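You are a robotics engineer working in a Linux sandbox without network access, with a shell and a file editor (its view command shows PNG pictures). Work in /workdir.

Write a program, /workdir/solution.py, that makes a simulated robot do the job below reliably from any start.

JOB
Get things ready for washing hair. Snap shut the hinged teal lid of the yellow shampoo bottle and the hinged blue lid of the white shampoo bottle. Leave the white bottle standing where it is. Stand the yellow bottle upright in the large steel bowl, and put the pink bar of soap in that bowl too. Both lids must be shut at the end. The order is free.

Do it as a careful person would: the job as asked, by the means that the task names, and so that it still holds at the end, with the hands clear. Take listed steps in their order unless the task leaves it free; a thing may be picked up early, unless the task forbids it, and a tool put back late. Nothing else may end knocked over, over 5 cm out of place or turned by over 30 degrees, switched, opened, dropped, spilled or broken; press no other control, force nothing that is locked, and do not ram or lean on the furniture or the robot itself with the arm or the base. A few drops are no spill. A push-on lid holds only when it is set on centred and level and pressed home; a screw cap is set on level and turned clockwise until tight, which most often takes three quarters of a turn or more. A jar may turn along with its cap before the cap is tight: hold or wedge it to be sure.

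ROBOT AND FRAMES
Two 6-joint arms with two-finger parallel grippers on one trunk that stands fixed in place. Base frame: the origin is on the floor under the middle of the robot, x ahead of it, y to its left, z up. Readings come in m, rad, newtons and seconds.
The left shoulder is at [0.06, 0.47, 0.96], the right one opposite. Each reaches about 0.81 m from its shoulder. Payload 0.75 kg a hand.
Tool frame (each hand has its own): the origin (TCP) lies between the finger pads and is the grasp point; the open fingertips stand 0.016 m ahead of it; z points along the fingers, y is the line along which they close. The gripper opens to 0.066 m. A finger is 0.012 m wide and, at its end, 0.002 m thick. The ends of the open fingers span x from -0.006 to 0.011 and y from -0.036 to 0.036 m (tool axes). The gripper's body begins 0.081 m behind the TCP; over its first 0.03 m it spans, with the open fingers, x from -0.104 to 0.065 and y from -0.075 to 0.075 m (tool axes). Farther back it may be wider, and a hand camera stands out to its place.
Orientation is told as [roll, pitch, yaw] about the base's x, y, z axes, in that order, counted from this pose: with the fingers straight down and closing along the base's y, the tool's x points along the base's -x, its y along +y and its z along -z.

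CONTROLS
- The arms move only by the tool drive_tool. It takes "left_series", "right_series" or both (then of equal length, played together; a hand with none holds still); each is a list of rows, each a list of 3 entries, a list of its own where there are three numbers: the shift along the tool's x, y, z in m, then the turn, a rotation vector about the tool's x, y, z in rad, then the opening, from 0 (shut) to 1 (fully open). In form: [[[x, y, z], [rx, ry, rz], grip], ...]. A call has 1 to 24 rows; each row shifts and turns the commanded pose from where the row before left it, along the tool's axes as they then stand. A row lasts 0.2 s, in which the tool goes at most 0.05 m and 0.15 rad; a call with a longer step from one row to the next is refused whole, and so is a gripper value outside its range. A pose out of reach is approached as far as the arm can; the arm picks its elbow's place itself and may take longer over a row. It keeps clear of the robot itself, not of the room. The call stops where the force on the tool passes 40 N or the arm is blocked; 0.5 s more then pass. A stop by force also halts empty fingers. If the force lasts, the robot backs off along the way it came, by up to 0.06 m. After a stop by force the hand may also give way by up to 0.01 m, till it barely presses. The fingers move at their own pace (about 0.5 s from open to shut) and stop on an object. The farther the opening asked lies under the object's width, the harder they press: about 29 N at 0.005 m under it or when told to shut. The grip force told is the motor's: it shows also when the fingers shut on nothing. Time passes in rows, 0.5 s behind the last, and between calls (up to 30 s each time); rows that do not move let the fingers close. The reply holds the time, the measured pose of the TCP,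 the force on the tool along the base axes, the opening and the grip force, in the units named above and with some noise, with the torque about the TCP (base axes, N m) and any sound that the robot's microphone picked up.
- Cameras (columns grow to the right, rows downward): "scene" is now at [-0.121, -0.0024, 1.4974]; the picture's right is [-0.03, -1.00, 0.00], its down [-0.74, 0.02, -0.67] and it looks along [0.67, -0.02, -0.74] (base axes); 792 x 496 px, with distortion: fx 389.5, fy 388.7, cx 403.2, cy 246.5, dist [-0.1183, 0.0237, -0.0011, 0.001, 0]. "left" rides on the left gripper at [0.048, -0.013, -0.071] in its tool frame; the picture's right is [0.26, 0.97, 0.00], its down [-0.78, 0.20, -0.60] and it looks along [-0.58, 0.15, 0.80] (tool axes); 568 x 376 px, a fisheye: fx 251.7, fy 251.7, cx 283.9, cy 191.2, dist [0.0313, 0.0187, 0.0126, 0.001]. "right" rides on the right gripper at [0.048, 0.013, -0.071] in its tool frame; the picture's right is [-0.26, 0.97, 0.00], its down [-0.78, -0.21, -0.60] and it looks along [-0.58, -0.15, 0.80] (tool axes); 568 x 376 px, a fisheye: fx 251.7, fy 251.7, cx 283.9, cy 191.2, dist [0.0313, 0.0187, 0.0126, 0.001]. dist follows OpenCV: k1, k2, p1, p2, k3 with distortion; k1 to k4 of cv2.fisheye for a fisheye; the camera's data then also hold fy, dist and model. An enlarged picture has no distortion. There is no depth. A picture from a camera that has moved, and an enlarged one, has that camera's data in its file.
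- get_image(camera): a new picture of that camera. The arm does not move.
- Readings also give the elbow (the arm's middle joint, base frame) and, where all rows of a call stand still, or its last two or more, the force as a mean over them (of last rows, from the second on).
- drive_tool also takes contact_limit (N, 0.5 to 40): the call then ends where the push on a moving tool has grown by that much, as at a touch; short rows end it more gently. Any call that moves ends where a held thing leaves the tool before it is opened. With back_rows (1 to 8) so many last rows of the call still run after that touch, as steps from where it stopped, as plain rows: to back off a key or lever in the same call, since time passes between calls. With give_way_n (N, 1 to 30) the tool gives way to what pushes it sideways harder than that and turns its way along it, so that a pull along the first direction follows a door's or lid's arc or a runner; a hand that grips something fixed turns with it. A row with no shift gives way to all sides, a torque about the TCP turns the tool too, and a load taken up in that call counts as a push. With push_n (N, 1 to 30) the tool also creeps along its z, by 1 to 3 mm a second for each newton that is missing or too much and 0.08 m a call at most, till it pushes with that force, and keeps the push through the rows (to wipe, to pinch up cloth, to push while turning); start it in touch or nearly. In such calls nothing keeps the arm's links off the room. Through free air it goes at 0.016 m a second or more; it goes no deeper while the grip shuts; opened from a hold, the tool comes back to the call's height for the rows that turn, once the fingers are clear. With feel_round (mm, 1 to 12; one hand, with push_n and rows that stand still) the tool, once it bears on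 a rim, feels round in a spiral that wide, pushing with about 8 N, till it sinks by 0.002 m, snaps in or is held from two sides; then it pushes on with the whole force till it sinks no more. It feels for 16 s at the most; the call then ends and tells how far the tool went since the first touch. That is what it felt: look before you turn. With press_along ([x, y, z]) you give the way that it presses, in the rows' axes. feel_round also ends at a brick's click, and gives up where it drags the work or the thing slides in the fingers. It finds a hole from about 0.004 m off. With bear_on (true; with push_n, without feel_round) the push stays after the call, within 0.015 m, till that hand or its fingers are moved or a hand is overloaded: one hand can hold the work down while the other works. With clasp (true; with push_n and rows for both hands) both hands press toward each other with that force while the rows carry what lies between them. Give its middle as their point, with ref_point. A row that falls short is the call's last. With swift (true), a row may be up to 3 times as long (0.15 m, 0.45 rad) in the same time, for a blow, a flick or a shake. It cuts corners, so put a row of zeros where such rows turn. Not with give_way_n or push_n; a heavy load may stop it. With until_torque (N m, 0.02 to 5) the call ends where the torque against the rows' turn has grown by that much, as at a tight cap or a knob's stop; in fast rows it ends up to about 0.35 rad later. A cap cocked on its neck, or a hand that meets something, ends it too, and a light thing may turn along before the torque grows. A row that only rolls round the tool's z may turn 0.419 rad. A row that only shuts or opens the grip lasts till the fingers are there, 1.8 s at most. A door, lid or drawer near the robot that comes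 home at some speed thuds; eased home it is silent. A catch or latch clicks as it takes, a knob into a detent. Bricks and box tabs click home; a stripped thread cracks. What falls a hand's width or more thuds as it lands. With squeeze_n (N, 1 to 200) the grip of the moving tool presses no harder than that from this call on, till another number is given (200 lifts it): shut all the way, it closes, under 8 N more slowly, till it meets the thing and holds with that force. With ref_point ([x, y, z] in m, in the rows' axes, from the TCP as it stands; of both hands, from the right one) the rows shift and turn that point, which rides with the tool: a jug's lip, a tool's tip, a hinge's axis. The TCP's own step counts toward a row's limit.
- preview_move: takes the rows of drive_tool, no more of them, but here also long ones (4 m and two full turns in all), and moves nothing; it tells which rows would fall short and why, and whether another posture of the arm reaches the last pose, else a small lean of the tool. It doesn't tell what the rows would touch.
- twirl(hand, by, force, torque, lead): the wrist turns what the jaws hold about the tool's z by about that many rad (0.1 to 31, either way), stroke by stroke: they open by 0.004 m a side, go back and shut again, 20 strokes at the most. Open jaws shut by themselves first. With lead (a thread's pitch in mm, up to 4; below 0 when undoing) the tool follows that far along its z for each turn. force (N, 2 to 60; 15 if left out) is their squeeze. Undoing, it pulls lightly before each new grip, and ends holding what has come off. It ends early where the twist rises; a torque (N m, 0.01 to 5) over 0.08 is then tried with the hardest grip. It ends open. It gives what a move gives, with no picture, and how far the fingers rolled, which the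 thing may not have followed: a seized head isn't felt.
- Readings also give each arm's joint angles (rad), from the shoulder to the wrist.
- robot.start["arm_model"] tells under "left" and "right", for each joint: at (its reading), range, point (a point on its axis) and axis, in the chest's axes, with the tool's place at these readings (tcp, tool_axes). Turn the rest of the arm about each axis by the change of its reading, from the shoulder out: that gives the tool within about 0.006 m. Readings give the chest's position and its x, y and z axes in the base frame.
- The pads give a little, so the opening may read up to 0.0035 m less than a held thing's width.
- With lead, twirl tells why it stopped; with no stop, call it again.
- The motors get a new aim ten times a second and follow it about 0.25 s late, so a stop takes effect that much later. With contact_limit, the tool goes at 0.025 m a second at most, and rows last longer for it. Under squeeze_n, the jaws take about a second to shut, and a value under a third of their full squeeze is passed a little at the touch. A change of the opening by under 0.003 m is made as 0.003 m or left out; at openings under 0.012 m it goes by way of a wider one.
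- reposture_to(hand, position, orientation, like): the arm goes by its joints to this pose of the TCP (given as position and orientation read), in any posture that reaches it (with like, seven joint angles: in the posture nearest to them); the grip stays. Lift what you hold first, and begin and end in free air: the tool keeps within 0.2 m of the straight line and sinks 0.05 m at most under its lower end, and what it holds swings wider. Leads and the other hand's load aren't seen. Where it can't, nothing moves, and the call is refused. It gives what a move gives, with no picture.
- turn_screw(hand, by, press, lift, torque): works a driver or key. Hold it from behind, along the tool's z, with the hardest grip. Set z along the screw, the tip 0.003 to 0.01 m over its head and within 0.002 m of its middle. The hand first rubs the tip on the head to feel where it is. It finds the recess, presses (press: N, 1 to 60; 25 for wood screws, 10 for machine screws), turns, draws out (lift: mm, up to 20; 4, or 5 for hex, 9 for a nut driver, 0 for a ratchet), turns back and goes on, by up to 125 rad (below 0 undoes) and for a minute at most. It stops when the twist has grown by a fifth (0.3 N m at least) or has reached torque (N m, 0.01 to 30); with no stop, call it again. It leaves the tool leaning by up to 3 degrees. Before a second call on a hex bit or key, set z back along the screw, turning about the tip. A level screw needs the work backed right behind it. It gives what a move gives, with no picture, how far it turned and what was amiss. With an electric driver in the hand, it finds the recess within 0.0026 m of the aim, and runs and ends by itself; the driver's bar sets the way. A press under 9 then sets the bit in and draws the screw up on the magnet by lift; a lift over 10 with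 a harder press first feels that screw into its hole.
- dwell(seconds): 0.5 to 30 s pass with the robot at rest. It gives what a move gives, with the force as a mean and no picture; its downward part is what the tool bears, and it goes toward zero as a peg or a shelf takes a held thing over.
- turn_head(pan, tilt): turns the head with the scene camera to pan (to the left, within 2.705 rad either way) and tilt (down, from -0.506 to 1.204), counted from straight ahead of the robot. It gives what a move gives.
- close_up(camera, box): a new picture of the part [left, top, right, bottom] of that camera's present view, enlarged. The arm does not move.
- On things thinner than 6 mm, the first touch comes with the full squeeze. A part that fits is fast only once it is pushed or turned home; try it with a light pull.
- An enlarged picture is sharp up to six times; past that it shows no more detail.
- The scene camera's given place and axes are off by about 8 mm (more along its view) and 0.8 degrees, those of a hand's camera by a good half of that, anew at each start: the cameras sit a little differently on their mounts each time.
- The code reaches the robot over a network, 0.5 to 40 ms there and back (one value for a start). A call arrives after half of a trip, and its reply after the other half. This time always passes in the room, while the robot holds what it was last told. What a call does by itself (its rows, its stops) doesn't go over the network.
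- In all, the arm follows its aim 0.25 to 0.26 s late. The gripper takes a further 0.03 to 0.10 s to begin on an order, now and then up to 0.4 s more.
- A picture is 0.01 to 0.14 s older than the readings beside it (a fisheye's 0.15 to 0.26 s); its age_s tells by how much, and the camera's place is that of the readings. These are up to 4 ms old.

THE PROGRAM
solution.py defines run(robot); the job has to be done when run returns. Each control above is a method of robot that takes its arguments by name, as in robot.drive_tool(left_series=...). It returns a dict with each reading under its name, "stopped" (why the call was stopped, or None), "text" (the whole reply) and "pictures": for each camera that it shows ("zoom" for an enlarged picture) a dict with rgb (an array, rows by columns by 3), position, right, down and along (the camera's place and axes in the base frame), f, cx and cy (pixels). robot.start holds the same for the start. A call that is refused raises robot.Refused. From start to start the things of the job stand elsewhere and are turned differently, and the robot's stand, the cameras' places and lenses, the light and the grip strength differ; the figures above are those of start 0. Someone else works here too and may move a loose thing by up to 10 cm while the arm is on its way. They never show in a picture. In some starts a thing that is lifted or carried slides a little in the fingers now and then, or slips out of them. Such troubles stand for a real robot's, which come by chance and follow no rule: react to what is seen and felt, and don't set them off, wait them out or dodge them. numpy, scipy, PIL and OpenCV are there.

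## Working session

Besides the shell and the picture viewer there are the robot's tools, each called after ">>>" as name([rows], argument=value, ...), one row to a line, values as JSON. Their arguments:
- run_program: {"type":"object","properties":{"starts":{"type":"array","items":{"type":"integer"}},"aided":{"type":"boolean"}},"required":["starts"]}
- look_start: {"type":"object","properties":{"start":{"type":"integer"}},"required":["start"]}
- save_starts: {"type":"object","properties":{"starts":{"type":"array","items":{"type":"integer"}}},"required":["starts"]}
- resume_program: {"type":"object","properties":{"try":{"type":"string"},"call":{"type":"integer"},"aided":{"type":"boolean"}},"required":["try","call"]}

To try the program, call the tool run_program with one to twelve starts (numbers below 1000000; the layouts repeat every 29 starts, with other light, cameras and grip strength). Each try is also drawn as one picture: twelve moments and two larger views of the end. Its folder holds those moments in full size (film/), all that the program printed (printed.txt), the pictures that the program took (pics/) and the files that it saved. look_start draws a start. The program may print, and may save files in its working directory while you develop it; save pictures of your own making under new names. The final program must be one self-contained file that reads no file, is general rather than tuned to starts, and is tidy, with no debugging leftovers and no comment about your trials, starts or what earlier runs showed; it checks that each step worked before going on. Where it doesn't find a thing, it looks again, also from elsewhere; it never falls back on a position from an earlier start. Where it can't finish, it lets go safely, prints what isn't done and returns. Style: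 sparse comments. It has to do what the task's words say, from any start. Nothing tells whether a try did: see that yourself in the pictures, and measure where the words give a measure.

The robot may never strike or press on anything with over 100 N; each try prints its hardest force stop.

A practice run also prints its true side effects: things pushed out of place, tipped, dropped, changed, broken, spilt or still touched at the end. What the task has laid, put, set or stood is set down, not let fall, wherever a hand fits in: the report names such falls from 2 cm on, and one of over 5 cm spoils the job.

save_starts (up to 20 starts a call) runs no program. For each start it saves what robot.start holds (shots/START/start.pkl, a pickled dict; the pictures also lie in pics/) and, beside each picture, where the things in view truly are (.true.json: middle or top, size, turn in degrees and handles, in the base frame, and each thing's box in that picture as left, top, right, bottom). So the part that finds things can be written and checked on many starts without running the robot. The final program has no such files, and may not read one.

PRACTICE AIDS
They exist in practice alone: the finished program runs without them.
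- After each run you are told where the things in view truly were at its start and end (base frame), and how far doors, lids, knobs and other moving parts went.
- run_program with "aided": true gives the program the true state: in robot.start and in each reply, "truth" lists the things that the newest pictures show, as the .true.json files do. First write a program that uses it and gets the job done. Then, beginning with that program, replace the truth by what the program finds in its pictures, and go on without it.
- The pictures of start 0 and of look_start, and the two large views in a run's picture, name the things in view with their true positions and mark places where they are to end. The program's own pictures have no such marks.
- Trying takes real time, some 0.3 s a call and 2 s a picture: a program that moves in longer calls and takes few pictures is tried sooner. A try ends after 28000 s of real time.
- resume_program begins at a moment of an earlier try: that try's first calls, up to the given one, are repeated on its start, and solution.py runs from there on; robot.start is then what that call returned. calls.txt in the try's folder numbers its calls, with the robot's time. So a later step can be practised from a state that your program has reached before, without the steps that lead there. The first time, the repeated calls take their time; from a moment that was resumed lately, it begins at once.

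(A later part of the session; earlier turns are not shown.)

```bash
cd /workdir/dev; cat a_head.py c_view.py d_shapes.py
```

```text
"""Snap both shampoo lids shut, then put the soap and the yellow bottle into the steel bowl."""
from collections import Counter, namedtuple
from contextlib import suppress
from functools import partial
from itertools import product

import cv2
import numpy as np
from scipy.optimize import least_squares
from scipy.spatial import cKDTree
from scipy.spatial.transform import Rotation

X, Y, UP = np.eye(3)
DOWN_POSE = np.diag([-1.0, 1.0, -1.0])
TABLE = 0.85
BOWL_FLOOR = TABLE + 0.004
RIM = TABLE + 0.125
BOTTLE_HEIGHT = 0.195
OPENING = 0.066
WRIST = 0.2
REACH = 0.588
LOADED_REACH = 0.576
HANDOVER_COST = 0.9
LIDDED = ("white bottle", "yellow bottle")
TRIES = 5

Pose = namedtuple("Pose", "p R lid", defaults=[0.0])


class Trouble(Exception):
    """A step that cannot be carried out as things stand."""


class ForceStop(Trouble):
    """A move that the force limit cut short."""


def norm(v):
    return np.linalg.norm(v, axis=-1)


def unit(v):
    return np.asarray(v, float) / norm(v)[..., None]


def rot(v):
    return cv2.Rodrigues(np.asarray(v, float))[0]


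def rotvec(R):
    return Rotation.from_matrix(R).as_rotvec()


def heading(azimuth):
    return np.stack([np.cos(azimuth), np.sin(azimuth), 0 * azimuth], -1)


def bearing(v):
    return np.arctan2(v[1], v[0])


def wrap(angle, period=2 * np.pi):
    return (angle + period / 2) % period - period / 2


def aim(azimuth, tilt, roll=0.0):
    """Tool axes for fingers that lean from straight down by tilt towards azimuth."""
    return rot(azimuth * UP) @ rot(-tilt * Y) @ DOWN_POSE @ rot(roll * UP)


def put(points, frame):
    return np.asarray(points) @ frame.R.T + frame.p


def compose(frame, pose):
    return Pose(put(pose.p, frame), frame.R @ pose.R, pose.lid)


def inverse(pose):
    return Pose(-pose.R.T @ pose.p, pose.R.T)


def shifted(pose, by):
    return pose._replace(p=pose.p + by)


def backed(pose, distance):
    return shifted(pose, -distance * pose.R[:, 2])


def lean(pose):
    return np.arccos(np.clip(pose.R[2, 2], -1, 1))


# Hue range in degrees, least saturation and least brightness, after white balance.
COLOURS = {"yellow": (38, 62, 0.45, 0.10), "teal": (158, 202, 0.20, 0.045),
           "blue": (210, 235, 0.33, 0.10), "pink": (322, 358, 0.17, 0.10)}


class View:
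    """A picture with its camera."""

    def __init__(self, picture, shift=0.0, bowl=None):
        self.bowl = bowl
        self.position = np.array(picture["position"], float) + shift
        self.axes = Rotation.from_matrix([picture[k] for k in ("right", "down", "along")]).as_matrix()
        f = picture["f"]
        self.K = np.array([[f, 0, picture["cx"]], [0, picture.get("fy", f), picture["cy"]], [0, 0, 1]], float)
        self.dist = np.array(picture.get("dist", np.zeros(5)), float)
        self.fisheye = picture.get("model") == "fisheye"
        rgb = cv2.GaussianBlur(picture["rgb"].astype(np.float32) / 255, (0, 0), 0.8)
        self.size = np.array(rgb.shape[1::-1])
        top, low = rgb.max(2), rgb.min(2)
        grey = rgb[(top > 0.25) & (top < 0.97) & (low > 0.72 * top)]
        cast = np.median(grey / grey.mean(1, keepdims=True), 0) if len(grey) > 500 else np.ones(3)
        self.rgb = rgb / cast.astype(np.float32)
        self.hsv = cv2.cvtColor(self.rgb, cv2.COLOR_RGB2HSV)

    def project(self, points):
        x, y, z = np.moveaxis((points - self.position) @ self.axes.T, -1, 0)
        k = self.dist
        if self.fisheye:
            r = np.hypot(x, y) + 1e-9
            t = np.arctan2(r, z)
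            gain = t * np.polyval([k[3], k[2], k[1], k[0], 1], t * t) / r
            u, v = x * gain, y * gain
        else:
            x, y = x / np.maximum(z, 1e-3), y / np.maximum(z, 1e-3)
            r2 = x * x + y * y
            gain = np.polyval([k[4], k[1], k[0], 1], r2) + 2 * k[2] * y + 2 * k[3] * x
            u, v = x * gain + k[3] * r2, y * gain + k[2] * r2
        return np.stack([u, v], -1) * np.diag(self.K)[:2] + self.K[:2, 2]

    def rays(self, pixels):
        model = cv2.fisheye if self.fisheye else cv2
        flat = model.undistortPoints(np.reshape(pixels, (-1, 1, 2)).astype(float), self.K, self.dist)[:, 0]
        rays = np.c_[flat, np.ones(len(flat))] @ self.axes
        return rays / np.linalg.norm(rays, axis=1, keepdims=True)

    def at_height(self, pixels, z):
        rays = self.rays(pixels)
        return self.position + rays * ((z - self.position[2]) / np.minimum(rays[:, 2:], -0.02))

    def scale(self, point):
        """Pixels to a metre at that point."""
        return self.K[0, 0] / np.linalg.norm(point - self.position)

    def sample(self, image, pixels):
        pixels = pixels.astype(np.float32)
        return cv2.remap(image, pixels[..., 0], pixels[..., 1], cv2.INTER_LINEAR, borderMode=cv2.BORDER_REPLICATE)

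    def mask(self, colour):
        low, high, saturation, value = COLOURS[colour]
        h, s, v = cv2.split(self.hsv)
        mask = ((h > low) & (h < high) & (s > saturation) & (v > value)).astype(np.uint8)
        square = np.ones((3, 3), np.uint8)
        return cv2.morphologyEx(cv2.morphologyEx(mask, cv2.MORPH_CLOSE, square), cv2.MORPH_OPEN, square)

    def blobs(self, colour):
        """Middles and areas of the patches of a colour, largest first."""
        _, _, stats, middles = cv2.connectedComponentsWithStats(self.mask(colour))
        return [(middles[i], stats[i, 4]) for i in 1 + np.argsort(-stats[1:, 4])]

    def outline(self, colour, point, radius, count=160):
        """Rays to the edges of the patches of a colour that lie about a point."""
        mask = self.mask(colour)
        soft = cv2.GaussianBlur(mask.astype(np.float32), (0, 0), 1.5)
        slope = np.dstack(np.gradient(soft)[::-1])
        toward = point - self.position
        reach = np.cos(np.arctan(radius / np.linalg.norm(toward)))
        pieces = [c[:, 0] for c in cv2.findContours(mask, cv2.RETR_EXTERNAL, cv2.CHAIN_APPROX_NONE)[0]
                  if cv2.contourArea(c) > (0.008 * self.scale(point)) ** 2]
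        pieces = [c for c in pieces if (self.rays(c) @ unit(toward)).max() > reach]
        if not pieces:
            return np.zeros((0, 3))
        largest = max(map(cv2.contourArea, pieces))
        edge = np.vstack([c for c in pieces if cv2.contourArea(c) > 0.2 * largest])
        edge = edge[np.all((edge > 4) & (edge < self.size - 5), axis=1)]
        if len(edge) < 12:
            return np.zeros((0, 3))
        edge = edge[np.linspace(0, len(edge) - 1, min(count, len(edge))).astype(int)]
        out = -slope[edge[:, 1], edge[:, 0]]
        out /= np.linalg.norm(out, axis=1, keepdims=True) + 1e-9
        steps = np.arange(-3, 4.01, 0.5)
        profile = self.sample(self.rgb, edge[:, None] + steps[:, None] * out[:, None])
        change = np.linalg.norm(np.diff(profile, axis=1), axis=2) ** 3 + 1e-12
        offset = change @ (steps[1:] - 0.25) / change.sum(1)
        edge = edge + offset[:, None] * out
        free = profile[:, -1].max(1) > min(0.16, 0.4 * np.median(profile[:, 0].max(1)))
        if self.bowl:
            free &= np.abs(norm(self.at_height(edge, RIM) - self.bowl.p) - 0.125) > 0.009
        return self.rays(edge)[free]

    def edge_scores(self, wire, shifts, blur, signed):
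        """How well a wire of short segments lies on edges of the picture, for each shift of it."""
        light = cv2.GaussianBlur(np.log(self.rgb.mean(2) + 0.05), (0, 0), blur)
        pixels = self.project(wire[:, 0] + shifts[:, None])
        along = unit(self.project(wire[:, 1] + shifts[:, None]) - pixels)
        slope = self.sample(np.dstack(np.gradient(light)[::-1]) * blur, pixels)
        across = slope[..., 1] * along[..., 0] - slope[..., 0] * along[..., 1]
        strength = (0.4 * across if signed else np.abs(across)) - 0.5 * np.abs(np.sum(slope * along, -1))
        return np.tanh(strength / 0.06).mean(1)

    def align(self, wire, spread, signed=False):
        """The shift that lays a wire on the picture's edges, and its score."""
        middle = wire.mean((0, 1))
        along = unit(middle - self.position)
        across = unit(np.cross(self.axes[1], along))
        depth = 1 if signed else 3
        grid = np.array(list(product(range(-4, 5), repeat=3))) @ [across, np.cross(along, across), depth * along]
        shift, step = np.zeros(3), spread / 4
        while step > 0.0002:
            shifts = shift + step * grid
            scores = self.edge_scores(wire, shifts, max(0.8, 0.5 * step * self.scale(middle)), signed)
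            shift, step = shifts[scores.argmax()], step / 2.5
        return shift, scores.max()


def slab(*rings):
    """Corners of a convex body from its rings: height, half length, half width, squareness."""
    circle = heading(np.linspace(0, 2 * np.pi, 32, endpoint=False))[:, :2]
    return np.vstack([np.c_[np.sign(circle) * np.abs(circle) ** (2 / n) * [a, b], np.full(32, z)]
                      for z, a, b, n in rings])


def block(low, high, spacing=0.015):
    return np.array(list(product(*[np.linspace(a, b, int((b - a) / spacing) + 2) for a, b in zip(low, high)])))


def skin(corners):
    """Points all over a slab, some 8 mm apart."""
    rings = corners.reshape(-1, 32, 3)
    rings = np.concatenate([[rings[0] * [0, 0, 1]], rings, [rings[-1] * [0, 0, 1]]])
    return np.vstack([np.linspace(a, b, int(norm(b - a).max() / 0.008) + 2).reshape(-1, 3)
                      for a, b in zip(rings, rings[1:])])


def ring(radius, z=0.0, count=72):
    angle = np.linspace(0, 2 * np.pi, count, endpoint=False)
    return radius * heading(angle[:, None] + [0, 0.01]) + z * UP


# A bottle's frame lies in the top of its cap; its x points from the hinge to the lid's tab.
HINGE = np.array([-0.021, 0, 0.001])
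CAP = slab((-0.015, 0.0202, 0.0202, 2), (0, 0.0202, 0.0202, 2))
LID = slab((-0.0016, 0.0202, 0.0202, 2), (0.0083, 0.0202, 0.0202, 2))
TAB = block((0.015, -0.0068, 0.0007), (0.0241, 0.0068, 0.0034))
SHOULDER = (-0.0403, 0.0196, 0.031, 2.4)
BODY = slab((-0.194, 0.016, 0.029, 2.8), (-0.1886, 0.0216, 0.0375, 2.8), (-0.0556, 0.0216, 0.0375, 2.8),
            (-0.0477, 0.0201, 0.0361, 2.8), SHOULDER)
NECK = slab(SHOULDER, (-0.016, 0.016, 0.016, 2))
SOAP = slab(*[(0.003 * np.sign(a) + 0.012 * np.sin(a), 0.031 + 0.012 * np.cos(a), 0.015 + 0.012 * np.cos(a), 3.6)
              for a in np.radians([-90, -65, -35, -1, 1, 35, 65, 90])])
# The bowl's frame lies in the middle of its rim.
RIM_WIRE = np.vstack([ring(0.1297), ring(0.1225, -0.0035)])
BOWL = np.vstack([ring(0.1228 * np.cos(a), -0.0117 - 0.1228 * np.sin(a), 120)[:, 0]
                  for a in np.linspace(-0.07, 1.1, 24)] + [ring(0.13, 0, 120)[:, 0]])
# The outline of an open finger as its hand's camera sees it.
FINGER_EDGE = np.array([[0.0134, 0.0495, -0.012], [0.0088, 0.0336, 0.0164],
                        [-0.0008, 0.0331, 0.0152], [-0.0179, 0.0379, -0.03]])
FINGER_WIRE = np.array([(a + (b - a) * (part + np.array([[0], [0.01 * side]]))) * [1, side, 1]
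                        for side in (-1, 1) for a, b in zip(FINGER_EDGE, FINGER_EDGE[1:])
                        for part in np.linspace(0.1, 0.9, 10)])
PAD = np.array([0.003, 0.0, 0.0])
GRIP_WIDTH = {"soap": 0.053, "yellow bottle": 0.04}
COLOURS_OF = {"white bottle": ("blue",), "yellow bottle": ("teal", "yellow"), "soap": ("pink",)}


def parts(colour, pose):
    """The convex parts of that colour, in the base frame."""
    if colour in ("pink", "yellow"):
        return [put(part, pose) for part in ([SOAP] if colour == "pink" else [BODY, NECK])]
    swing = Pose(HINGE, rot(-pose.lid * Y))
    return [put(part, pose) for part in (CAP, put(LID - HINGE, swing), put(TAB - HINGE, swing))]


def surface(name, pose):
    if name == "bowl":
        return put(BOWL, pose)
    if name == "soap":
        return put(skin(SOAP), pose)
    lid = put(np.vstack([skin(LID), TAB]) - HINGE, Pose(HINGE, rot(-pose.lid * Y)))
    return put(np.vstack([skin(BODY), skin(NECK), skin(CAP), lid]), pose)


def hand_points(sign):
    """Fingers, slide, cameras and wrist of a hand, in its tool frame."""
    fingers = [(0.003 + x * (0.005 + 0.021 * s), side * (0.033 + y * (0.002 + 0.024 * min(s, 0.8))), 0.016 - 0.071 * s)
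               for s in np.linspace(0, 1, 8) for x in (-1, 0, 1) for y in (0, 1) for side in (-1, 1)]
    camera = [(x, y - 0.013 * sign, z) for y in (-0.01, 0, 0.01) for x, z in
              ((0.045, -0.078), (0.058, -0.066), (0.068, -0.078), (0.056, -0.091))]
    return np.vstack([fingers, camera, block((-0.028, -0.075, -0.111), (0.03, 0.075, -0.081)),
                      block((-0.112, -0.024, -0.15), (-0.05, 0.024, -0.1)),
                      block((-0.035, -0.04, -0.24), (0.035, 0.04, -0.12), 0.02)])


def rise_needed(points, bowl, margin=0.0):
    """How far points must be raised to keep that margin over the bowl."""
    radius = norm((points - bowl.p)[..., :2]) + margin
    inside = np.maximum(BOWL_FLOOR, RIM - 0.0117 - np.sqrt(np.maximum(0.1228 ** 2 - radius ** 2, 0)))
    ground = np.select([radius < 0.1228, radius < 0.14 + 2 * margin], [inside, RIM], TABLE)
    return np.max(ground + bowl.p[2] - RIM + margin - points[..., 2], axis=-1)


def outside(points, corners):
    """Signed distance of plane points from the convex hull of corners."""
    hull = corners[cv2.convexHull(corners.astype(np.float32), returnPoints=False)[:, 0]]
    side = np.roll(hull, -1, 0) - hull
    normal = side[:, ::-1] * [1, -1] / (norm(side)[:, None] + 1e-12)
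    return (points @ normal.T - np.sum(hull * normal, 1)).max(1)


def fit(view, name, guesses, slack, colours=None):
    """The pose whose outline matches the view best, and the share of edge points that agree with it.

    slack tells how far a guess may be off: three shifts, three turns and the lid's angle.
    """
    def flat(vectors, frame):
        local = vectors @ frame
        return local[:, :2] / np.maximum(local[:, 2:], 0.005)

    sightings = []
    for colour in colours or COLOURS_OF[name]:
        corners = np.vstack([part for guess in guesses for part in parts(colour, guess)])
        middle = (corners.min(0) + corners.max(0)) / 2
        along, depth = unit(middle - view.position), norm(middle - view.position)
        across = unit(np.cross(view.axes[1], along))
        frame = np.c_[across, np.cross(along, across), along]
        rays = view.outline(colour, middle, 0.6 * norm(corners - middle).max() + slack[0])
        edge = flat(rays[rays @ along > 0.3], frame)
        if len(edge) >= 20 and colour in ("pink", "yellow"):
            edge = edge[depth * outside(edge, edge) > -0.002]
        if len(edge) >= 20:
            sightings.append((colour, frame, depth, edge))
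    if not sightings:
        return None, 0.0

    def gaps(pose):
        return np.concatenate([depth * np.min([outside(edge, flat(part - view.position, frame))
                                               for part in parts(colour, pose)], 0)
                               for colour, frame, depth, edge in sightings])

    def moved(guess, x):
        x = x * slack
        return Pose(guess.p + x[:3], rot(x[3:6]) @ guess.R, abs(guess.lid + x[6]))

    def residuals(x, guess, width):
        gap = gaps(moved(guess, x)) / width
        return np.r_[np.sign(gap) * np.sqrt(np.log1p(gap ** 2) * 40 * len(sightings) / len(gap)), x]

    def refined(guess, x, width):
        result = least_squares(residuals, x, args=(guess, width), max_nfev=10, ftol=1e-3)
        # A lid must lie where the picture shows its colour.
        middle = parts(COLOURS_OF[name][0], moved(guess, result.x))[0 if name == "soap" else 1]
        middle = 0.6 * middle + 0.4 * middle.mean(0)
        return result.cost - 25 * view.sample(mask, view.project(middle)[None]).mean(), guess, result.x

    mask = view.mask(COLOURS_OF[name][0])
    tries = [(0, guess, np.zeros(7)) for guess in guesses]
    for width, keep in ((0.008, 5), (0.0025, 3), (0.0008, 1)):
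        tries = sorted((refined(guess, x, width) for _, guess, x in tries), key=lambda tried: tried[0])[:keep]
    pose = moved(*tries[0][1:])
    return pose, np.mean(np.abs(gaps(pose)) < 0.0016)
```

```bash
cd /workdir/dev; cat b_arm.py e_eyes.py
```

```text
class Arm:
    """One arm: its kinematics, and moves that lead the joints through their friction."""

    def __init__(self, robot, side):
        self.robot, self.side = robot, side
        self.sign = 1 if side == "left" else -1
        model, chest = robot.start["arm_model"][side], np.array(robot.start["chest position"])
        self.used = [i for i, (low, high) in enumerate(model["range"]) if high > low]
        self.q0 = np.array(model["at"])[self.used]
        self.low, self.high = np.array(model["range"])[self.used].T
        self.points = np.array(model["point"])[self.used] + chest
        self.axes = unit(np.array(model["axis"])[self.used])
        self.tool0 = Pose(model["tcp"] + chest, Rotation.from_matrix(np.transpose(model["tool_axes"])).as_matrix())
        self.shoulder = self.points[1]
        self.body = hand_points(self.sign)
        self.grip, self.heard = 1.0, ""
        self.holds, self.held, self.taken_at, self.sag = None, None, None, 0.0
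        self.read(robot.start)
        self.command, self.lead = self.q, np.zeros(6)

    def read(self, reply):
        turned = Rotation.from_euler("xyz", reply[self.side + "_orientation"]).as_matrix()
        self.pose = Pose(np.array(reply[self.side + "_position"]), turned @ DOWN_POSE)
        self.opening = reply[self.side + "_opening"]
        self.force = np.array(reply[self.side + "_force"])
        self.heard += str(reply.get("heard") or "")
        self.q = self.solve(self.pose, np.array(reply[self.side + "_joint angles"])[self.used])[0]

    def chain(self, q):
        """The tool's pose, and each joint's axis and place."""
        R, t, axes, points = np.eye(3), np.zeros(3), [], []
        for axis, point, turn in zip(self.axes, self.points, q - self.q0):
            axes.append(R @ axis)
            points.append(R @ point + t)
            R = R @ rot(axis * turn)
            t = points[-1] - R @ point
        return compose(Pose(t, R), self.tool0), np.array(axes), np.array(points)

    def tool(self, q):
        return self.chain(q)[0]

    def solve(self, goal, q):
        for _ in range(40):
            tool, axes, points = self.chain(q)
            error = np.r_[goal.p - tool.p, WRIST * rotvec(goal.R @ tool.R.T)]
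            if norm(error) < 1e-4:
                break
            J = np.vstack([np.cross(axes, tool.p - points).T, WRIST * axes.T])
            step = np.linalg.solve(J.T @ J + 2e-5 * np.eye(6), J.T @ error)
            q = np.clip(q + step * min(1.0, 0.4 / np.abs(step).max()), self.low, self.high)
        return q, norm(error)

    def stretch(self, pose):
        return norm(backed(pose, WRIST).p - self.shoulder)

    def azimuth(self, point):
        return bearing(point - self.shoulder)

    def reachable(self, pose, reach=REACH):
        """The pose, drawn in level towards the shoulder if it lies too far out."""
        wrist = backed(pose, WRIST).p - self.shoulder
        excess = norm(wrist[:2]) - np.sqrt(max(0, (reach - 0.001) ** 2 - wrist[2] ** 2))
        return shifted(pose, -max(0, excess) * heading(bearing(wrist)))

    def posture(self, pose):
        """Joint angles for a pose, with the forearm rolled least; None if out of reach."""
        if not 0.2 < self.stretch(pose) < REACH + 0.008:
            return None
        wrist = backed(pose, WRIST).p
        q = np.array([-self.sign * self.azimuth(wrist), 0, 1.2, 0, 0, 0])
        for _ in range(7):
            straight, axes, points = self.chain(q)
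            q[:3] += np.clip(np.linalg.solve(np.cross(axes[:3], points[4] - points[:3]).T, wrist - points[4]), -0.5, 0.5)
        a, b, c = Rotation.from_matrix(straight.R.T @ pose.R @ rot(1e-4 * Y)).as_euler("ZYZ")
        signs = np.sign(np.sum(axes[3:] * straight.R.T[[2, 1, 2]], 1))
        both = [np.r_[q[:3], wrap(signs * angles)] for angles in ((a, b, c), (a + np.pi, -b, c + np.pi))]
        both = [q for q in both if np.all((q > self.low + 0.1) & (q < self.high - 0.1))]
        return min(both, key=lambda q: q[3] ** 2 + 0.7 * q[5] ** 2, default=None)

    def straight(self, way, q, step=0.03, turn=0.11):
        """Joint angles along straight lines through the poses of way."""
        track, last = [], self.tool(q)
        for goal in way:
            swing = rotvec(goal.R @ last.R.T)
            count = int(max(norm(goal.p - last.p) / step, norm(swing) / turn)) + 1
            for part in np.arange(1, count + 1) / count:
                q, miss = self.solve(Pose(last.p + part * (goal.p - last.p), rot(part * swing) @ last.R), q)
                if miss > 0.003:
                    raise Trouble(f"the {self.side} arm cannot reach there")
                track.append(q)
            last = goal
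        return track

    def jointwise(self, postures, step):
        """Joint angles along straight lines in joint space."""
        track, last = [], self.q
        for q in postures:
            count = np.max(np.abs(q - last) / [step / 0.7, step / 0.7, step / 0.5, 0.14, 0.11, 0.14])
            track += list(np.linspace(last, q, int(np.ceil(count)) + 1)[1:])
            last = q
        return track or [last]

    def friction(self, q):
        """Each joint's sag and the half-width of its dead band."""
        tool, _, points = self.chain(q)
        levers = (np.array([points[2], points[4], tool.p]) - self.shoulder) @ heading(self.azimuth(points[4]))
        lever = levers @ [0.35, 0.4, 0.25]
        return (np.array([0, 40 * lever, 0, 0, 3, 0]) / 1000,
                np.array([3.5, 10.5 + 23 * lever, 8.5, 4.5, 5, 4.5]) / 1000)

    def send(self, commands, leeway=0.12):
        """Drive the commanded pose through these joint angles; the hand must stay within leeway of it."""
        rows, places, (p, R, _) = [], [], self.tool(self.command)
        for goal in map(self.tool, commands):
            swing = rotvec(R.T @ goal.R)
            count = int(max(norm(goal.p - p) / 0.048, norm(swing) / 0.145)) + 1
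            places += list(np.linspace(p, goal.p, count + 1)[1:])
            for _ in range(count):
                rows.append([(R.T @ (goal.p - p) / count).tolist(), (swing / count).tolist(), self.grip])
                R = R @ rot(swing / count)
            p = goal.p
        for first in range(0, len(rows), 24):
            reply = self.robot.drive_tool(**{self.side + "_series": rows[first:first + 24]})
            self.read(reply)
            stopped = reply["stopped"]
            if stopped or norm(self.pose.p - places[first:first + 24][-1]) > leeway:
                sag, band = self.friction(self.q)
                self.command, self.lead = self.q, np.clip(sag / band, -1, 1)
                kind = ForceStop if "force" in str(stopped) else Trouble
                raise kind(f"the {self.side} arm did not get there: {stopped or 'it fell short'}")
        self.command = commands[-1]

    def lead_along(self, track, touching):
        commands, last, lead = [], self.q, self.lead
        for i, q in enumerate(track):
            ahead = track[min(i + 1, len(track) - 1)] - last
            lead = np.where(np.abs(ahead) > 0.002, np.sign(ahead), lead)
            sag, band = self.friction(q)
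            if i == 0 and np.any(np.abs(lead - self.lead)[:3] > 0.5) and not touching:
                commands.append(self.q - sag + 0.9 * lead * band)
            commands.append(q - sag + lead * band)
            last = q
        self.lead = lead
        self.send(commands + commands[-1:], 0.06)
        if not touching:
            self.command = self.q - sag + lead * band

    def follow(self, track, touching=False):
        """Drive along a track. Friction alone can trip the force stop; so go on slowly while that gets ahead."""
        stops = []
        while True:
            try:
                return self.lead_along(track, touching)
            except ForceStop:
                if self.q[2] > 1.3 or any(norm(self.pose.p - stop) < 0.008 for stop in stops):
                    raise
                stops.append(self.pose.p)
                passed = np.argmin(norm(np.array(track) - self.q))
                track = self.jointwise(track[min(passed + 1, len(track) - 1):], 0.008)

    def move(self, *way, step=0.03, within=None, touching=False):
        """Straight moves through the poses; with within, the last is corrected until it is that near."""
        self.follow(self.straight(way, self.q, step), touching)
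        for _ in range(2):
            if within and norm(self.pose.p - way[-1].p) > within:
                self.follow(self.straight(way[-1:], self.q, step))

    def nudge(self, by):
        """Shift the commanded pose, whatever the hand bears on."""
        self.send([self.solve(shifted(self.tool(self.command), by), self.command)[0]])

    def settle(self, depth):
        """Sink in small steps until the hand bears on something; tells whether it does."""
        floor, stalls = self.pose.p[2] - depth, 0
        while stalls < 2 and self.pose.p[2] > floor:
            before = self.pose.p[2]
            with suppress(ForceStop):
                self.nudge(-0.0035 * UP)
            stalls = stalls + 1 if before - self.pose.p[2] < 0.0012 else 0
        return stalls == 2

    def set_grip(self, grip):
        self.grip = grip
        self.send([self.command] * 3)


def lid_guesses(pose, slack):
    if slack[6] < 0.1:
        return [pose]
    return [pose._replace(lid=lid) for lid in (0.1, 0.9, 1.8)] + [Pose(pose.p, pose.R @ rot(np.pi * UP), 1.8)]


def hunches(name, view, pixel):
    """Groups of poses that a patch of a thing's colour may stand for, each group with its slack."""
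    rough = 0 if not view.fisheye else np.array([0, 0, 0.02, 0.1, 0.1, 0, 0])
    if name == "soap":
        p = view.at_height(pixel, TABLE + 0.022)[0] - 0.005 * UP
        guesses = [Pose(p, rot(yaw * UP)) for yaw in np.arange(4) * np.pi / 4]
        yield guesses, np.maximum(rough, [0.03, 0.03, 0.004, 0.1, 0.1, 1, 0.01])
        return
    p = view.at_height(pixel, TABLE + BOTTLE_HEIGHT + 0.006)[0] - 0.005 * UP
    guesses = [Pose(p, rot(yaw * UP), lid) for yaw in np.arange(8) * np.pi / 4 for lid in (0.1, 1.8)]
    yield guesses, np.maximum(rough, [0.03, 0.03, 0.004, 0.03, 0.015, 1, 0.5])
    bodies = [middle for middle, _ in view.blobs("yellow")[:3]] if name == "yellow bottle" else []
    # It may lie on the table or lean on the bowl.
    for cap_height, body_height, spread in ((0.022, 0.022, 0.003), (0.15, 0.08, 0.02)) if bodies else ():
        cap = view.at_height(pixel, TABLE + cap_height)[0]
        axis = unit(cap - view.at_height(min(bodies, key=lambda body: norm(body - pixel)), TABLE + body_height)[0])
        R = rot(np.arccos(axis[2]) * unit(np.cross(UP, axis))) @ rot(bearing(axis) * UP)
        guesses = [Pose(cap, R @ rot(turn * UP), lid) for turn in (0, np.pi) for lid in (0.1, 1.8)]
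        yield guesses, np.maximum(rough, [0.03, 0.03, spread, 10 * spread, 10 * spread, 0.3, 0.5])


class Eyes:
    """Finds the things, and keeps their last known poses."""

    def __init__(self, robot, arms):
        self.robot = robot
        self.arms = {arm.side: arm for arm in arms}
        self.things = {}
        self.scene_shift, self.trust = np.zeros(3), 1.0
        self.touched, self.snapped = {}, set()
        self.mounts = {side: (np.zeros(3), 0.5) for side in self.arms}
        for side, picture in robot.start["pictures"].items():
            if side in self.arms:
                self.check_mount(self.arms[side], picture)

    def check_mount(self, arm, picture):
        """Learn from the open fingertips where the hand's camera really sits."""
        if arm.opening > OPENING - 0.001:
            shift, score = View(picture).align(put(FINGER_WIRE, arm.pose), 0.014, signed=True)
            if score > self.mounts[arm.side][1]:
                self.mounts[arm.side] = (-arm.pose.R.T @ shift, score)

    def view(self, camera, box=None):
        reply = self.robot.get_image(camera=camera) if box is None else self.robot.close_up(camera=camera, box=box)
        picture = reply["pictures"][camera if box is None else "zoom"]
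        if camera == "scene":
            return View(picture, self.scene_shift, self.things.get("bowl"))
        arm = self.arms[camera]
        if box is None and self.mounts[camera][1] < 0.8:
            self.check_mount(arm, picture)
        return View(picture, arm.pose.R @ self.mounts[camera][0])

    def zoom(self, camera, view, points, margin):
        pixels, margin = view.project(points), margin * view.scale(points.mean(0))
        box = np.r_[np.maximum(pixels.min(0) - margin, 0), np.minimum(pixels.max(0) + margin, view.size - 1)]
        if np.any(box[2:] - box[:2] < 12):
            return view
        return self.view(camera, box.astype(int).tolist())

    def in_bowl(self, name):
        if name not in self.things or "bowl" not in self.things:
            return False
        return bool(norm((self.things[name].p - self.things["bowl"].p)[:2]) < 0.075)

    def lid_open(self, name):
        return name in LIDDED and (name not in self.snapped or name in self.things and self.things[name].lid > 0.3)

    def rim_places(self, view):
        """Places where the bowl's rim may be, the likeliest first."""
        if "bowl" in self.things:
            yield self.things["bowl"].p
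        sheets = [np.array(list(product(np.arange(0.2, 0.85, 0.006), np.arange(-0.5, 0.5, 0.006), [RIM + dz])))
                  for dz in (-0.012, 0, 0.012)]
        places = np.vstack(sheets)
        scores = np.concatenate([view.edge_scores(ring(0.126), sheet, 1.5, False) for sheet in sheets])
        for _ in range(3):
            best = places[scores.argmax()]
            yield best
            scores[norm(places - best) < 0.04] = -1

    def find_bowl(self, camera, view):
        """Locate the rim; as its height is known, that also corrects the scene camera."""
        for middle in self.rim_places(view):
            shift, score = view.align(RIM_WIRE + middle, 0.012)
            if score < 0.4:
                continue
            close = self.zoom(camera, view, RIM_WIRE[:, 0] + middle + shift, 0.015)
            finer, score = close.align(RIM_WIRE + middle + shift, 0.008)
            middle = middle + shift + finer
            correction = (RIM - middle[2]) * UP
            if score > 0.42 and norm(correction) < 0.04:
                if camera == "scene":
                    self.scene_shift = self.scene_shift + correction
                    view.position += correction
                return Pose(middle + correction, np.eye(3))
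        return None

    def find(self, name, camera, view):
        """Search a view for a thing on the table or in the bowl."""
        known, glimpsed = self.things.get(name), False
        for pixel, area in view.blobs(COLOURS_OF[name][0])[:4]:
            fits = [(None, 0.55)]
            for guesses, slack in hunches(name, view, pixel):
                p = guesses[0].p
                earlier = lid_guesses(known, slack) if known and norm(known.p - p) < 0.06 else []
                partly_hidden = name == "soap" and earlier and self.in_bowl(name)
                glimpsed = glimpsed or partly_hidden
                if area < (0.016 * view.scale(p)) ** 2 or not (0.15 < p[0] < 0.85 and abs(p[1]) < 0.7):
                    continue
                outline = np.vstack([part for colour in COLOURS_OF[name] for part in parts(colour, guesses[0])])
                close = self.zoom(camera, view, outline, 0.045)
                for some in filter(None, (earlier, earlier + guesses)):
                    pose, quality = fit(close, name, some, slack)
                    if quality > 0.85:
                        return pose
                    if not partly_hidden:
                        fits.append((pose, quality))
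            pose = max(fits, key=lambda found: found[1])[0]
            if pose:
                return pose
        return known if glimpsed else None

    def survey(self, names, camera="scene"):
        """Look for things with a camera; returns those that were not found."""
        view, found = self.view(camera), []
        for name in names:
            pose = self.find_bowl(camera, view) if name == "bowl" else self.find(name, camera, view)
            if pose and name == "bowl" and self.in_bowl("soap"):
                self.things["soap"] = shifted(self.things["soap"], pose.p - self.things["bowl"].p)
            if pose:
                self.things[name] = pose
                found.append(name)
        if camera == "scene":
            self.reconcile(found)
        return [name for name in names if name not in found]

    def reconcile(self, found):
        """Correct the scene camera by the places where a hand has just touched things."""
        for name in self.touched.keys() & found:
            error = (self.touched[name].p - self.things[name].p) * [1, 1, 0]
            if norm(error) < 0.05 * self.trust:
                self.scene_shift = self.scene_shift + self.trust * error
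                self.things.update({other: shifted(self.things[other], self.trust * error) for other in found})
                self.trust = 0.5
        self.touched.clear()

    def measure(self, arm, name, expected, slack=None):
        """The pose of a thing near a hand, by that hand's camera."""
        slack = slack or (0.015, 0.015, 0.015, 0.08, 0.08, 0.15, 0.4 if self.lid_open(name) else 0.01)
        pose, quality = fit(self.view(arm.side), name, lid_guesses(expected, slack), np.array(slack))
        if quality < 0.45:
            raise Trouble(f"the {arm.side} hand does not see the {name}")
        return pose

    def measure_load(self, arm, sag):
        """Measure the bottle over the bowl with the scene camera, so that both share its errors."""
        view, expected = self.view("scene"), shifted(compose(arm.pose, arm.held), -sag * UP)
        close = self.zoom("scene", view, surface(arm.holds, expected), 0.04)
        slack = np.array([0.006, 0.006, 0.004, 0.05, 0.05, 0.1, 0.01])
        pose, quality = fit(close, arm.holds, [expected], slack, ["yellow"])
        arm.held = compose(inverse(arm.pose), pose if quality > 0.6 else expected)

    def check_bowl(self):
        expected = self.things["bowl"]
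        if self.survey(["bowl"]) or norm(self.things["bowl"].p - expected.p) > 0.02:
            raise Trouble("the bowl is not where it was")

    def look(self, arm, name, tolerance):
        """Renew the pose of a thing that a hand is approaching, until two looks agree."""
        first = self.things[name]
        for _ in range(3):
            last = self.things[name]
            pose = self.things[name] = self.measure(arm, name, last)
            if norm((pose.p - first.p)[:2]) > tolerance:
                break
            if norm((pose.p - last.p)[:2]) < 0.005:
                return pose
        raise Trouble(f"the {name} is not where it was")
```

```bash
cd /workdir/dev; sed -n 1,300p f_job.py
```

```text
def level(pose):
    """The same place and heading, upright."""
    return pose._replace(R=rot(bearing(pose.R[:, 0]) * UP))


def hand_at(point, R, local=PAD):
    """The tool pose that brings a point of the hand to a point in the room."""
    return Pose(point - R @ local, R)


def approach(goal, steep=0.0):
    """Poses that lead to a goal along the fingers or, with steep, more from above."""
    back = unit(steep * UP - (1 - steep) * goal.R[:, 2])
    return [shifted(goal, distance * back) for distance in (0.075, 0.03, 0)]


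def cheapest(options, what):
    cost, choice = min(options, key=lambda option: option[0], default=(np.inf, None))
    if cost == np.inf:
        raise Trouble(f"there is no safe way to {what}")
    return choice


class Room:
    """The known things as obstacles, for checking and choosing motions."""

    def __init__(self, things, without=()):
        clouds = [surface(name, pose) for name, pose in things.items() if name not in without]
        self.tree = cKDTree(np.vstack(clouds + [np.zeros(3)]))

    def clearance(self, arm, track, loaded=False):
        gap = 0.06
        points = np.vstack([arm.body, surface(arm.holds, arm.held)[::5]]) if loaded else arm.body
        for q in track:
            tool, _, joints = arm.chain(q)
            gap = min(gap, self.tree.query(put(points, tool), distance_upper_bound=0.06)[0].min(),
                      self.tree.query(np.linspace(joints[2], joints[4], 10), distance_upper_bound=0.1)[0].min() - 0.045,
                      put(arm.body[arm.body[:, 2] < -0.03], tool)[:, 2].min() - TABLE,
                      (joints[4] - arm.shoulder) @ heading(-arm.sign * q[0]) - 0.08)
        return gap

    def cost(self, arm, way, margin):
        """How awkward it is to drive through way; infinite if out of reach or too near anything."""
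        q = arm.posture(way[0]) if max(map(arm.stretch, way)) < REACH else None
        if q is None:
            return np.inf
        try:
            track = np.array([q] + arm.straight(way[1:], q, 0.03, 0.2))
        except Trouble:
            return np.inf
        gap, bend = self.clearance(arm, track), np.abs(track[:, 4]).min()
        if gap < margin:
            return np.inf
        return (65 * max(0, margin + 0.018 - gap) + 2 * max(0, 0.35 - bend) + 25 * max(0, 0.2 - bend)
                + 0.3 * np.ptp(track[:, 3]) + 2 * max(0, 0.85 - track[:, 2].min())
                + max(0, np.abs(track[:, 3:]).max() - 2.0))

    def route(self, arm, q):
        """A track by the joints to q, raised or led round as far as the things require."""
        wanted = min(0.05, self.clearance(arm, [arm.q, q], arm.holds) - 0.004)
        routes = []
        for lift, corner in product((0, 0.12, 0.25, 0.4, 0.6), range(3)):
            first, last = [end - np.clip(end[1] + 0.5, 0, lift) * np.eye(6)[1] for end in (arm.q, q)]
            via = [[], [np.r_[last[0], first[1:]]], [np.r_[first[0], last[1:]]]][corner]
            track = arm.jointwise([first, *via, last, q], 0.028 if arm.holds else 0.04)
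            gaps = [self.clearance(arm, [posture], arm.holds) for posture in track]
            # Far from its ends, a track has to keep a wider berth.
            tight = sum(gap < 0.035 for gap in gaps)
            routes.append((100 * max(0, wanted - min(gaps)) + 0.1 * tight + 0.03 * len(track), min(gaps), track))
            if min(gaps) >= wanted and not tight:
                break
        _, gap, track = min(routes, key=lambda route: route[0])
        if gap < min(wanted, 0.01):
            raise Trouble(f"the {arm.side} arm has no clear way")
        return track

    def travel(self, arm, goal):
        """Go to a distant pose; into a narrow place, straight down from above."""
        q = arm.posture(goal)
        if q is None:
            raise Trouble(f"the {arm.side} arm cannot reach there")
        ending, gap = [q], self.clearance(arm, [q], arm.holds)
        if gap < 0.025 and norm(goal.p - arm.pose.p) > 0.15:
            with suppress(Trouble):
                rise = arm.straight([arm.reachable(shifted(goal, 0.1 * UP))], q, 0.02)
                if self.clearance(arm, rise, arm.holds) > gap - 0.002:
                    ending = rise[::-1] + ending
        arm.follow(self.route(arm, ending[0]) + ending[1:])
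        if norm(arm.pose.p - goal.p) > 0.01 or norm(rotvec(arm.pose.R @ goal.R.T)) > 0.06:
            arm.move(goal)


class Job:
    def __init__(self, robot):
        self.robot = robot
        self.left, self.right = self.arms = Arm(robot, "left"), Arm(robot, "right")
        self.eyes = Eyes(robot, self.arms)
        self.things = self.eyes.things
        self.missing, self.failures = [], Counter()

    def room(self, *without):
        return Room(self.things, without)

    def other(self, arm):
        return self.right if arm is self.left else self.left

    def nearer_arm(self, name):
        return min(self.arms, key=lambda arm: norm(self.things[name].p - arm.shoulder))

    def park(self, arm):
        goal = Pose(np.array([0.25, 0.52 * arm.sign, 1.2]), aim(0, 0))
        if norm(arm.pose.p - goal.p) > 0.02:
            self.room().travel(arm, goal)

    def close_in(self, arm, name, way_for):
        """Approach a thing pose by pose, measuring it anew before each move."""
        way = way_for(self.things[name])
        self.room().travel(arm, way[0])
        for i in range(1, len(way)):
            arm.move(way_for(self.eyes.look(arm, name, 0.04 if i == 1 else 0.015))[i], step=0.015, within=0.003)

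    # The lids

    @staticmethod
    def sweep_way(bottle, azimuth, tilt, higher=0.0):
        """Poses in which the open hand's rear finger swings the lid over.

        The bottle tips easily, so the finger slides up the lid until that stands upright and only then sinks.
        """
        bottle = level(bottle)
        off = wrap(azimuth - bearing(bottle.R[:, 0]))
        side = -1 if off > 0 else 1
        R = aim(azimuth, tilt, side * 0.35 * abs(np.sin(off)))
        corner = np.array([np.interp(R[:, 0] @ bottle.R[:, 0], [-0.15, 0.1], [0, 0.009]), -side * OPENING / 2, 0.016])
        past = np.interp(abs(off), [0.8, 2.2], [0, 0.016]) * heading(azimuth)
        near_edge = side * np.interp(abs(off), [1.4, 1.85], [0, 0.016])
        return [hand_at(put(HINGE + [ahead, near_edge, height + higher], bottle) + past, R, corner)
                for ahead, height in ((-0.032, 0.007), (-0.008, 0.03), (0, 0.033), (0.008, 0.032), (0.017, 0.027),
                                      (0.026, 0.021))]

    def plan_sweep(self, arm, name):
        bottle = self.things[name]
        lid_open, lid_shut = self.room(), Room({**self.things, name: bottle._replace(lid=0)})
        options = []
        for swing, tilt in product(np.radians(np.arange(-100, 101, 10)), np.radians([55, 66])):
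            azimuth = arm.azimuth(bottle.p) + swing
            off = abs(wrap(azimuth - bearing(bottle.R[:, 0])))
            if off < 2.3:
                way = self.sweep_way(bottle, azimuth, tilt)
                cost = lid_open.cost(arm, approach(way[0]), 0.004) + lid_shut.cost(arm, way, 0.003)
                options.append((cost + 0.25 * swing ** 2 + 0.5 * off ** 2, (azimuth, tilt)))
        return cheapest(options, f"swing the {name}'s lid")

    def sweep(self, arm, name, attempt):
        plan = self.plan_sweep(arm, name) + ((0, 0.004, -0.004)[attempt % 3],)
        self.close_in(arm, name, lambda bottle: approach(self.sweep_way(bottle, *plan)[0]))
        if self.things[name].lid < 0.6:
            raise Trouble(f"the {name}'s lid has swung over already")
        self.eyes.snapped.discard(name)
        way = self.sweep_way(self.things[name], *plan)
        arm.move(*way[1:4], step=0.007 * (1 + attempt), touching=True)
        if self.eyes.measure(arm, name, self.things[name]).lid > 1.4:
            arm.move(*way[2::-1], step=0.006)
            raise Trouble(f"the {name}'s lid does not follow the finger")
        arm.move(*way[4:], step=0.007)
        arm.move(shifted(backed(arm.pose, 0.025), 0.03 * UP))
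        self.things[name] = self.things[name]._replace(lid=0.3)

    @staticmethod
    def press_way(bottle, R, lever):
        ready, touch = [hand_at(put(HINGE + [ahead, 0, height], level(bottle)), R, np.array([0.009, 0, 0.016]))
                        for ahead, height in ((0.026, 0.032), (lever, 0.016))]
        return [shifted(ready, 0.03 * UP - 0.04 * heading(bearing(R[:, 2]))), ready, touch]

    def plan_press(self, arm, name):
        bottle, others = self.things[name], self.room(name)
        options = []
        for swing, tilt in product(np.radians([0, -20, 20]), np.radians([25, 33, 41, 49, 57])):
            R = aim(arm.azimuth(bottle.p) + swing, tilt)
            options.append((others.cost(arm, self.press_way(bottle, R, 0.035), 0.015) + abs(swing) + tilt, R))
        return cheapest(options, f"press the {name}'s lid")

    def press(self, arm, name, attempt):
        R, lever = self.plan_press(arm, name), (0.036, 0.038, 0.033)[attempt % 3]
        self.room().travel(arm, self.press_way(self.things[name], R, lever)[0])
        if self.eyes.look(arm, name, 0.04).lid > 0.65:
            raise Trouble(f"the {name}'s lid has not swung over")
        arm.grip = 0.0
        arm.move(self.press_way(self.things[name], R, lever)[1], step=0.01, within=0.002)
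        above, _, touch = self.press_way(self.eyes.look(arm, name, 0.015), R, lever)
        arm.move(touch, step=0.005, touching=True)
        step = 0.004 * min(1 + attempt, 3)
        with suppress(ForceStop):
            for _ in range(int(0.065 / step)):
                if "click" in arm.heard or arm.pose.p[2] < touch.p[2] - 0.018:
                    break
                arm.nudge(-step * UP + (0.4 * (touch.p - arm.pose.p) + 0.0001 * arm.force) * [1, 1, 0])
        if "click" in arm.heard:
            self.eyes.snapped.add(name)
            self.eyes.touched[name] = self.things[name] = self.things[name]._replace(lid=0.0)
        arm.move(above, step=0.012, touching=True)
        arm.set_grip(1.0)

    def shut(self, name, attempt):
        arm = self.nearer_arm(name)
        arm.heard = ""
        if self.things[name].lid > 0.6:
            self.sweep(arm, name, attempt)
        self.press(arm, name, attempt)
        if name not in self.eyes.snapped:
            raise Trouble(f"the {name}'s lid did not click")

    # Holding things

    def grasp(self, arm, name):
        arm.set_grip(0.0)
        if abs(arm.opening - GRIP_WIDTH[name]) > 0.006:
            arm.set_grip(1.0)
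            raise Trouble(f"the {arm.side} hand missed the {name}")
        arm.holds, arm.held = name, compose(inverse(arm.pose), self.things.pop(name))
        arm.taken_at = arm.pose

    def check_hold(self, arm, turn=0.12):
        """Make sure that the thing is still in the hand, and measure how it sits there."""
        if arm.opening < 0.025:
            raise Trouble(f"the {arm.holds} has slipped out of the {arm.side} hand")
        seen = self.eyes.measure(arm, arm.holds, compose(arm.pose, arm.held), (0.008,) * 3 + (turn,) * 3 + (0.01,))
        arm.held = compose(inverse(arm.pose), seen)

    def release(self, arm):
        arm.set_grip(1.0)
        self.things[arm.holds] = compose(arm.pose, arm.held)
        arm.holds = None

    def let_go(self, arm):
        """Release a thing that has been set down; rising first, the fingers cannot pull it over."""
        self.release(arm)
        arm.move(*[arm.reachable(shifted(backed(arm.pose, back), 0.03 * UP)) for back in (0.008, 0.06)], step=0.01)

    def raise_load(self, arm):
        rise = RIM + 0.02 - surface(arm.holds, compose(arm.pose, arm.held))[:, 2].min()
        if rise > 0.01:
            arm.move(*[arm.reachable(shifted(arm.pose, part * rise * UP), LOADED_REACH) for part in (0.3, 0.6, 1)],
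                     step=0.012)

    # The soap

    @staticmethod
    def soap_grasp(tilt, back):
        """The tool's pose in the soap's frame."""
        return hand_at(np.array([-back, 0, 0.006 * np.cos(tilt)]), aim(0, tilt))

    def plan_lay(self, arm, held):
        """The cost and the pose of bringing the held soap as low into the bowl as the hand allows."""
        bowl, options = self.things["bowl"], [(np.inf, None)]
        azimuth = arm.azimuth(bowl.p)
        offsets = np.arange(-0.02, 0.041, 0.004)[:, None] * heading(azimuth)
        for tilt in np.radians(np.arange(10, 56, 1.5)):
            hand = Pose(bowl.p, aim(azimuth, tilt))
            soap = compose(hand, held)
            touch = rise_needed(put(SOAP, soap) + offsets[:, None], bowl)
            clear = rise_needed(put(arm.body[arm.body[:, 2] < -0.03], hand) + offsets[:, None], bowl, 0.008)
            for offset, low, free in zip(offsets, touch, clear):
                goal = shifted(hand, offset + max(low - 0.003, free) * UP)
                if arm.stretch(goal) < REACH - 0.001 and free - low < 0.035:
                    drop = soap.p[2] + max(low, free) - (bowl.p[2] - RIM + BOWL_FLOOR + 0.015)
                    options.append((50 * drop + 25 * max(0, free - low + 0.016) + 0.3 * abs(soap.R[2, 0]), goal))
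        return min(options, key=lambda option: option[0])

    def plan_takeover(self, arm):
        """The cost of laying the soap down, and the grasp at one end that suits it best."""
        grasps = [self.soap_grasp(tilt, 0.019) for tilt in np.radians([20, 30, 40, 50, 60, 70, 80])]
        return min(((self.plan_lay(arm, inverse(grasp))[0], grasp) for grasp in grasps), key=lambda option: option[0])

    def plan_soap(self, arm):
        """A grasp that suits laying the soap down or handing it over, and how steeply to approach it."""
        soap, room, options = level(self.things["soap"]), self.room("soap"), []
        handed = self.plan_takeover(self.other(arm))[0] + HANDOVER_COST
        for tilt, back in product(np.radians(np.arange(-15, 46, 7.5)), (0, 0.019, -0.019)):
            grasp = self.soap_grasp(tilt, back)
            lay_cost = min(self.plan_lay(arm, inverse(grasp))[0], handed if back else np.inf)
            for turn, steep in product((0, np.pi), (0, 1)):
                choice = compose(Pose(0, rot(turn * UP)), grasp)
                cost = room.cost(arm, approach(compose(soap, choice), steep), 0.006)
                options.append((cost + lay_cost + 10 * abs(back) + 0.2 * (back * tilt < 0) + 0.1 * steep, (choice, steep)))
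        return cheapest(options, "take the soap")

    def plan_meeting(self, giver, taker):
        """Where the giver holds the soap out over the bowl, and the taker's grasp of it."""
        room, options, grasp = self.room(), [], self.plan_takeover(taker)[1]
        for flip in (X, Y, UP, 0 * UP):
            choice = compose(Pose(0, rot(np.pi * flip)), grasp)
            taking = compose(giver.held, choice)
            gap = cKDTree(giver.body).query(put(taker.body, taking))[0].min()
            if gap < 0.005 or taking.R[2, 2] > 0:
                continue
            for x, azimuth, roll in product((0.52, 0.48, 0.44), np.radians(np.arange(50, 111, 10)), (-1, 1)):
                place = np.array([x, 0, 1.14])
                give = hand_at(place, aim(-giver.sign * azimuth, np.pi / 2, roll * np.pi / 2), giver.held.p)
                cost = room.cost(giver, approach(give), 0.02) + room.cost(taker, approach(compose(give, taking)), 0.02)
```

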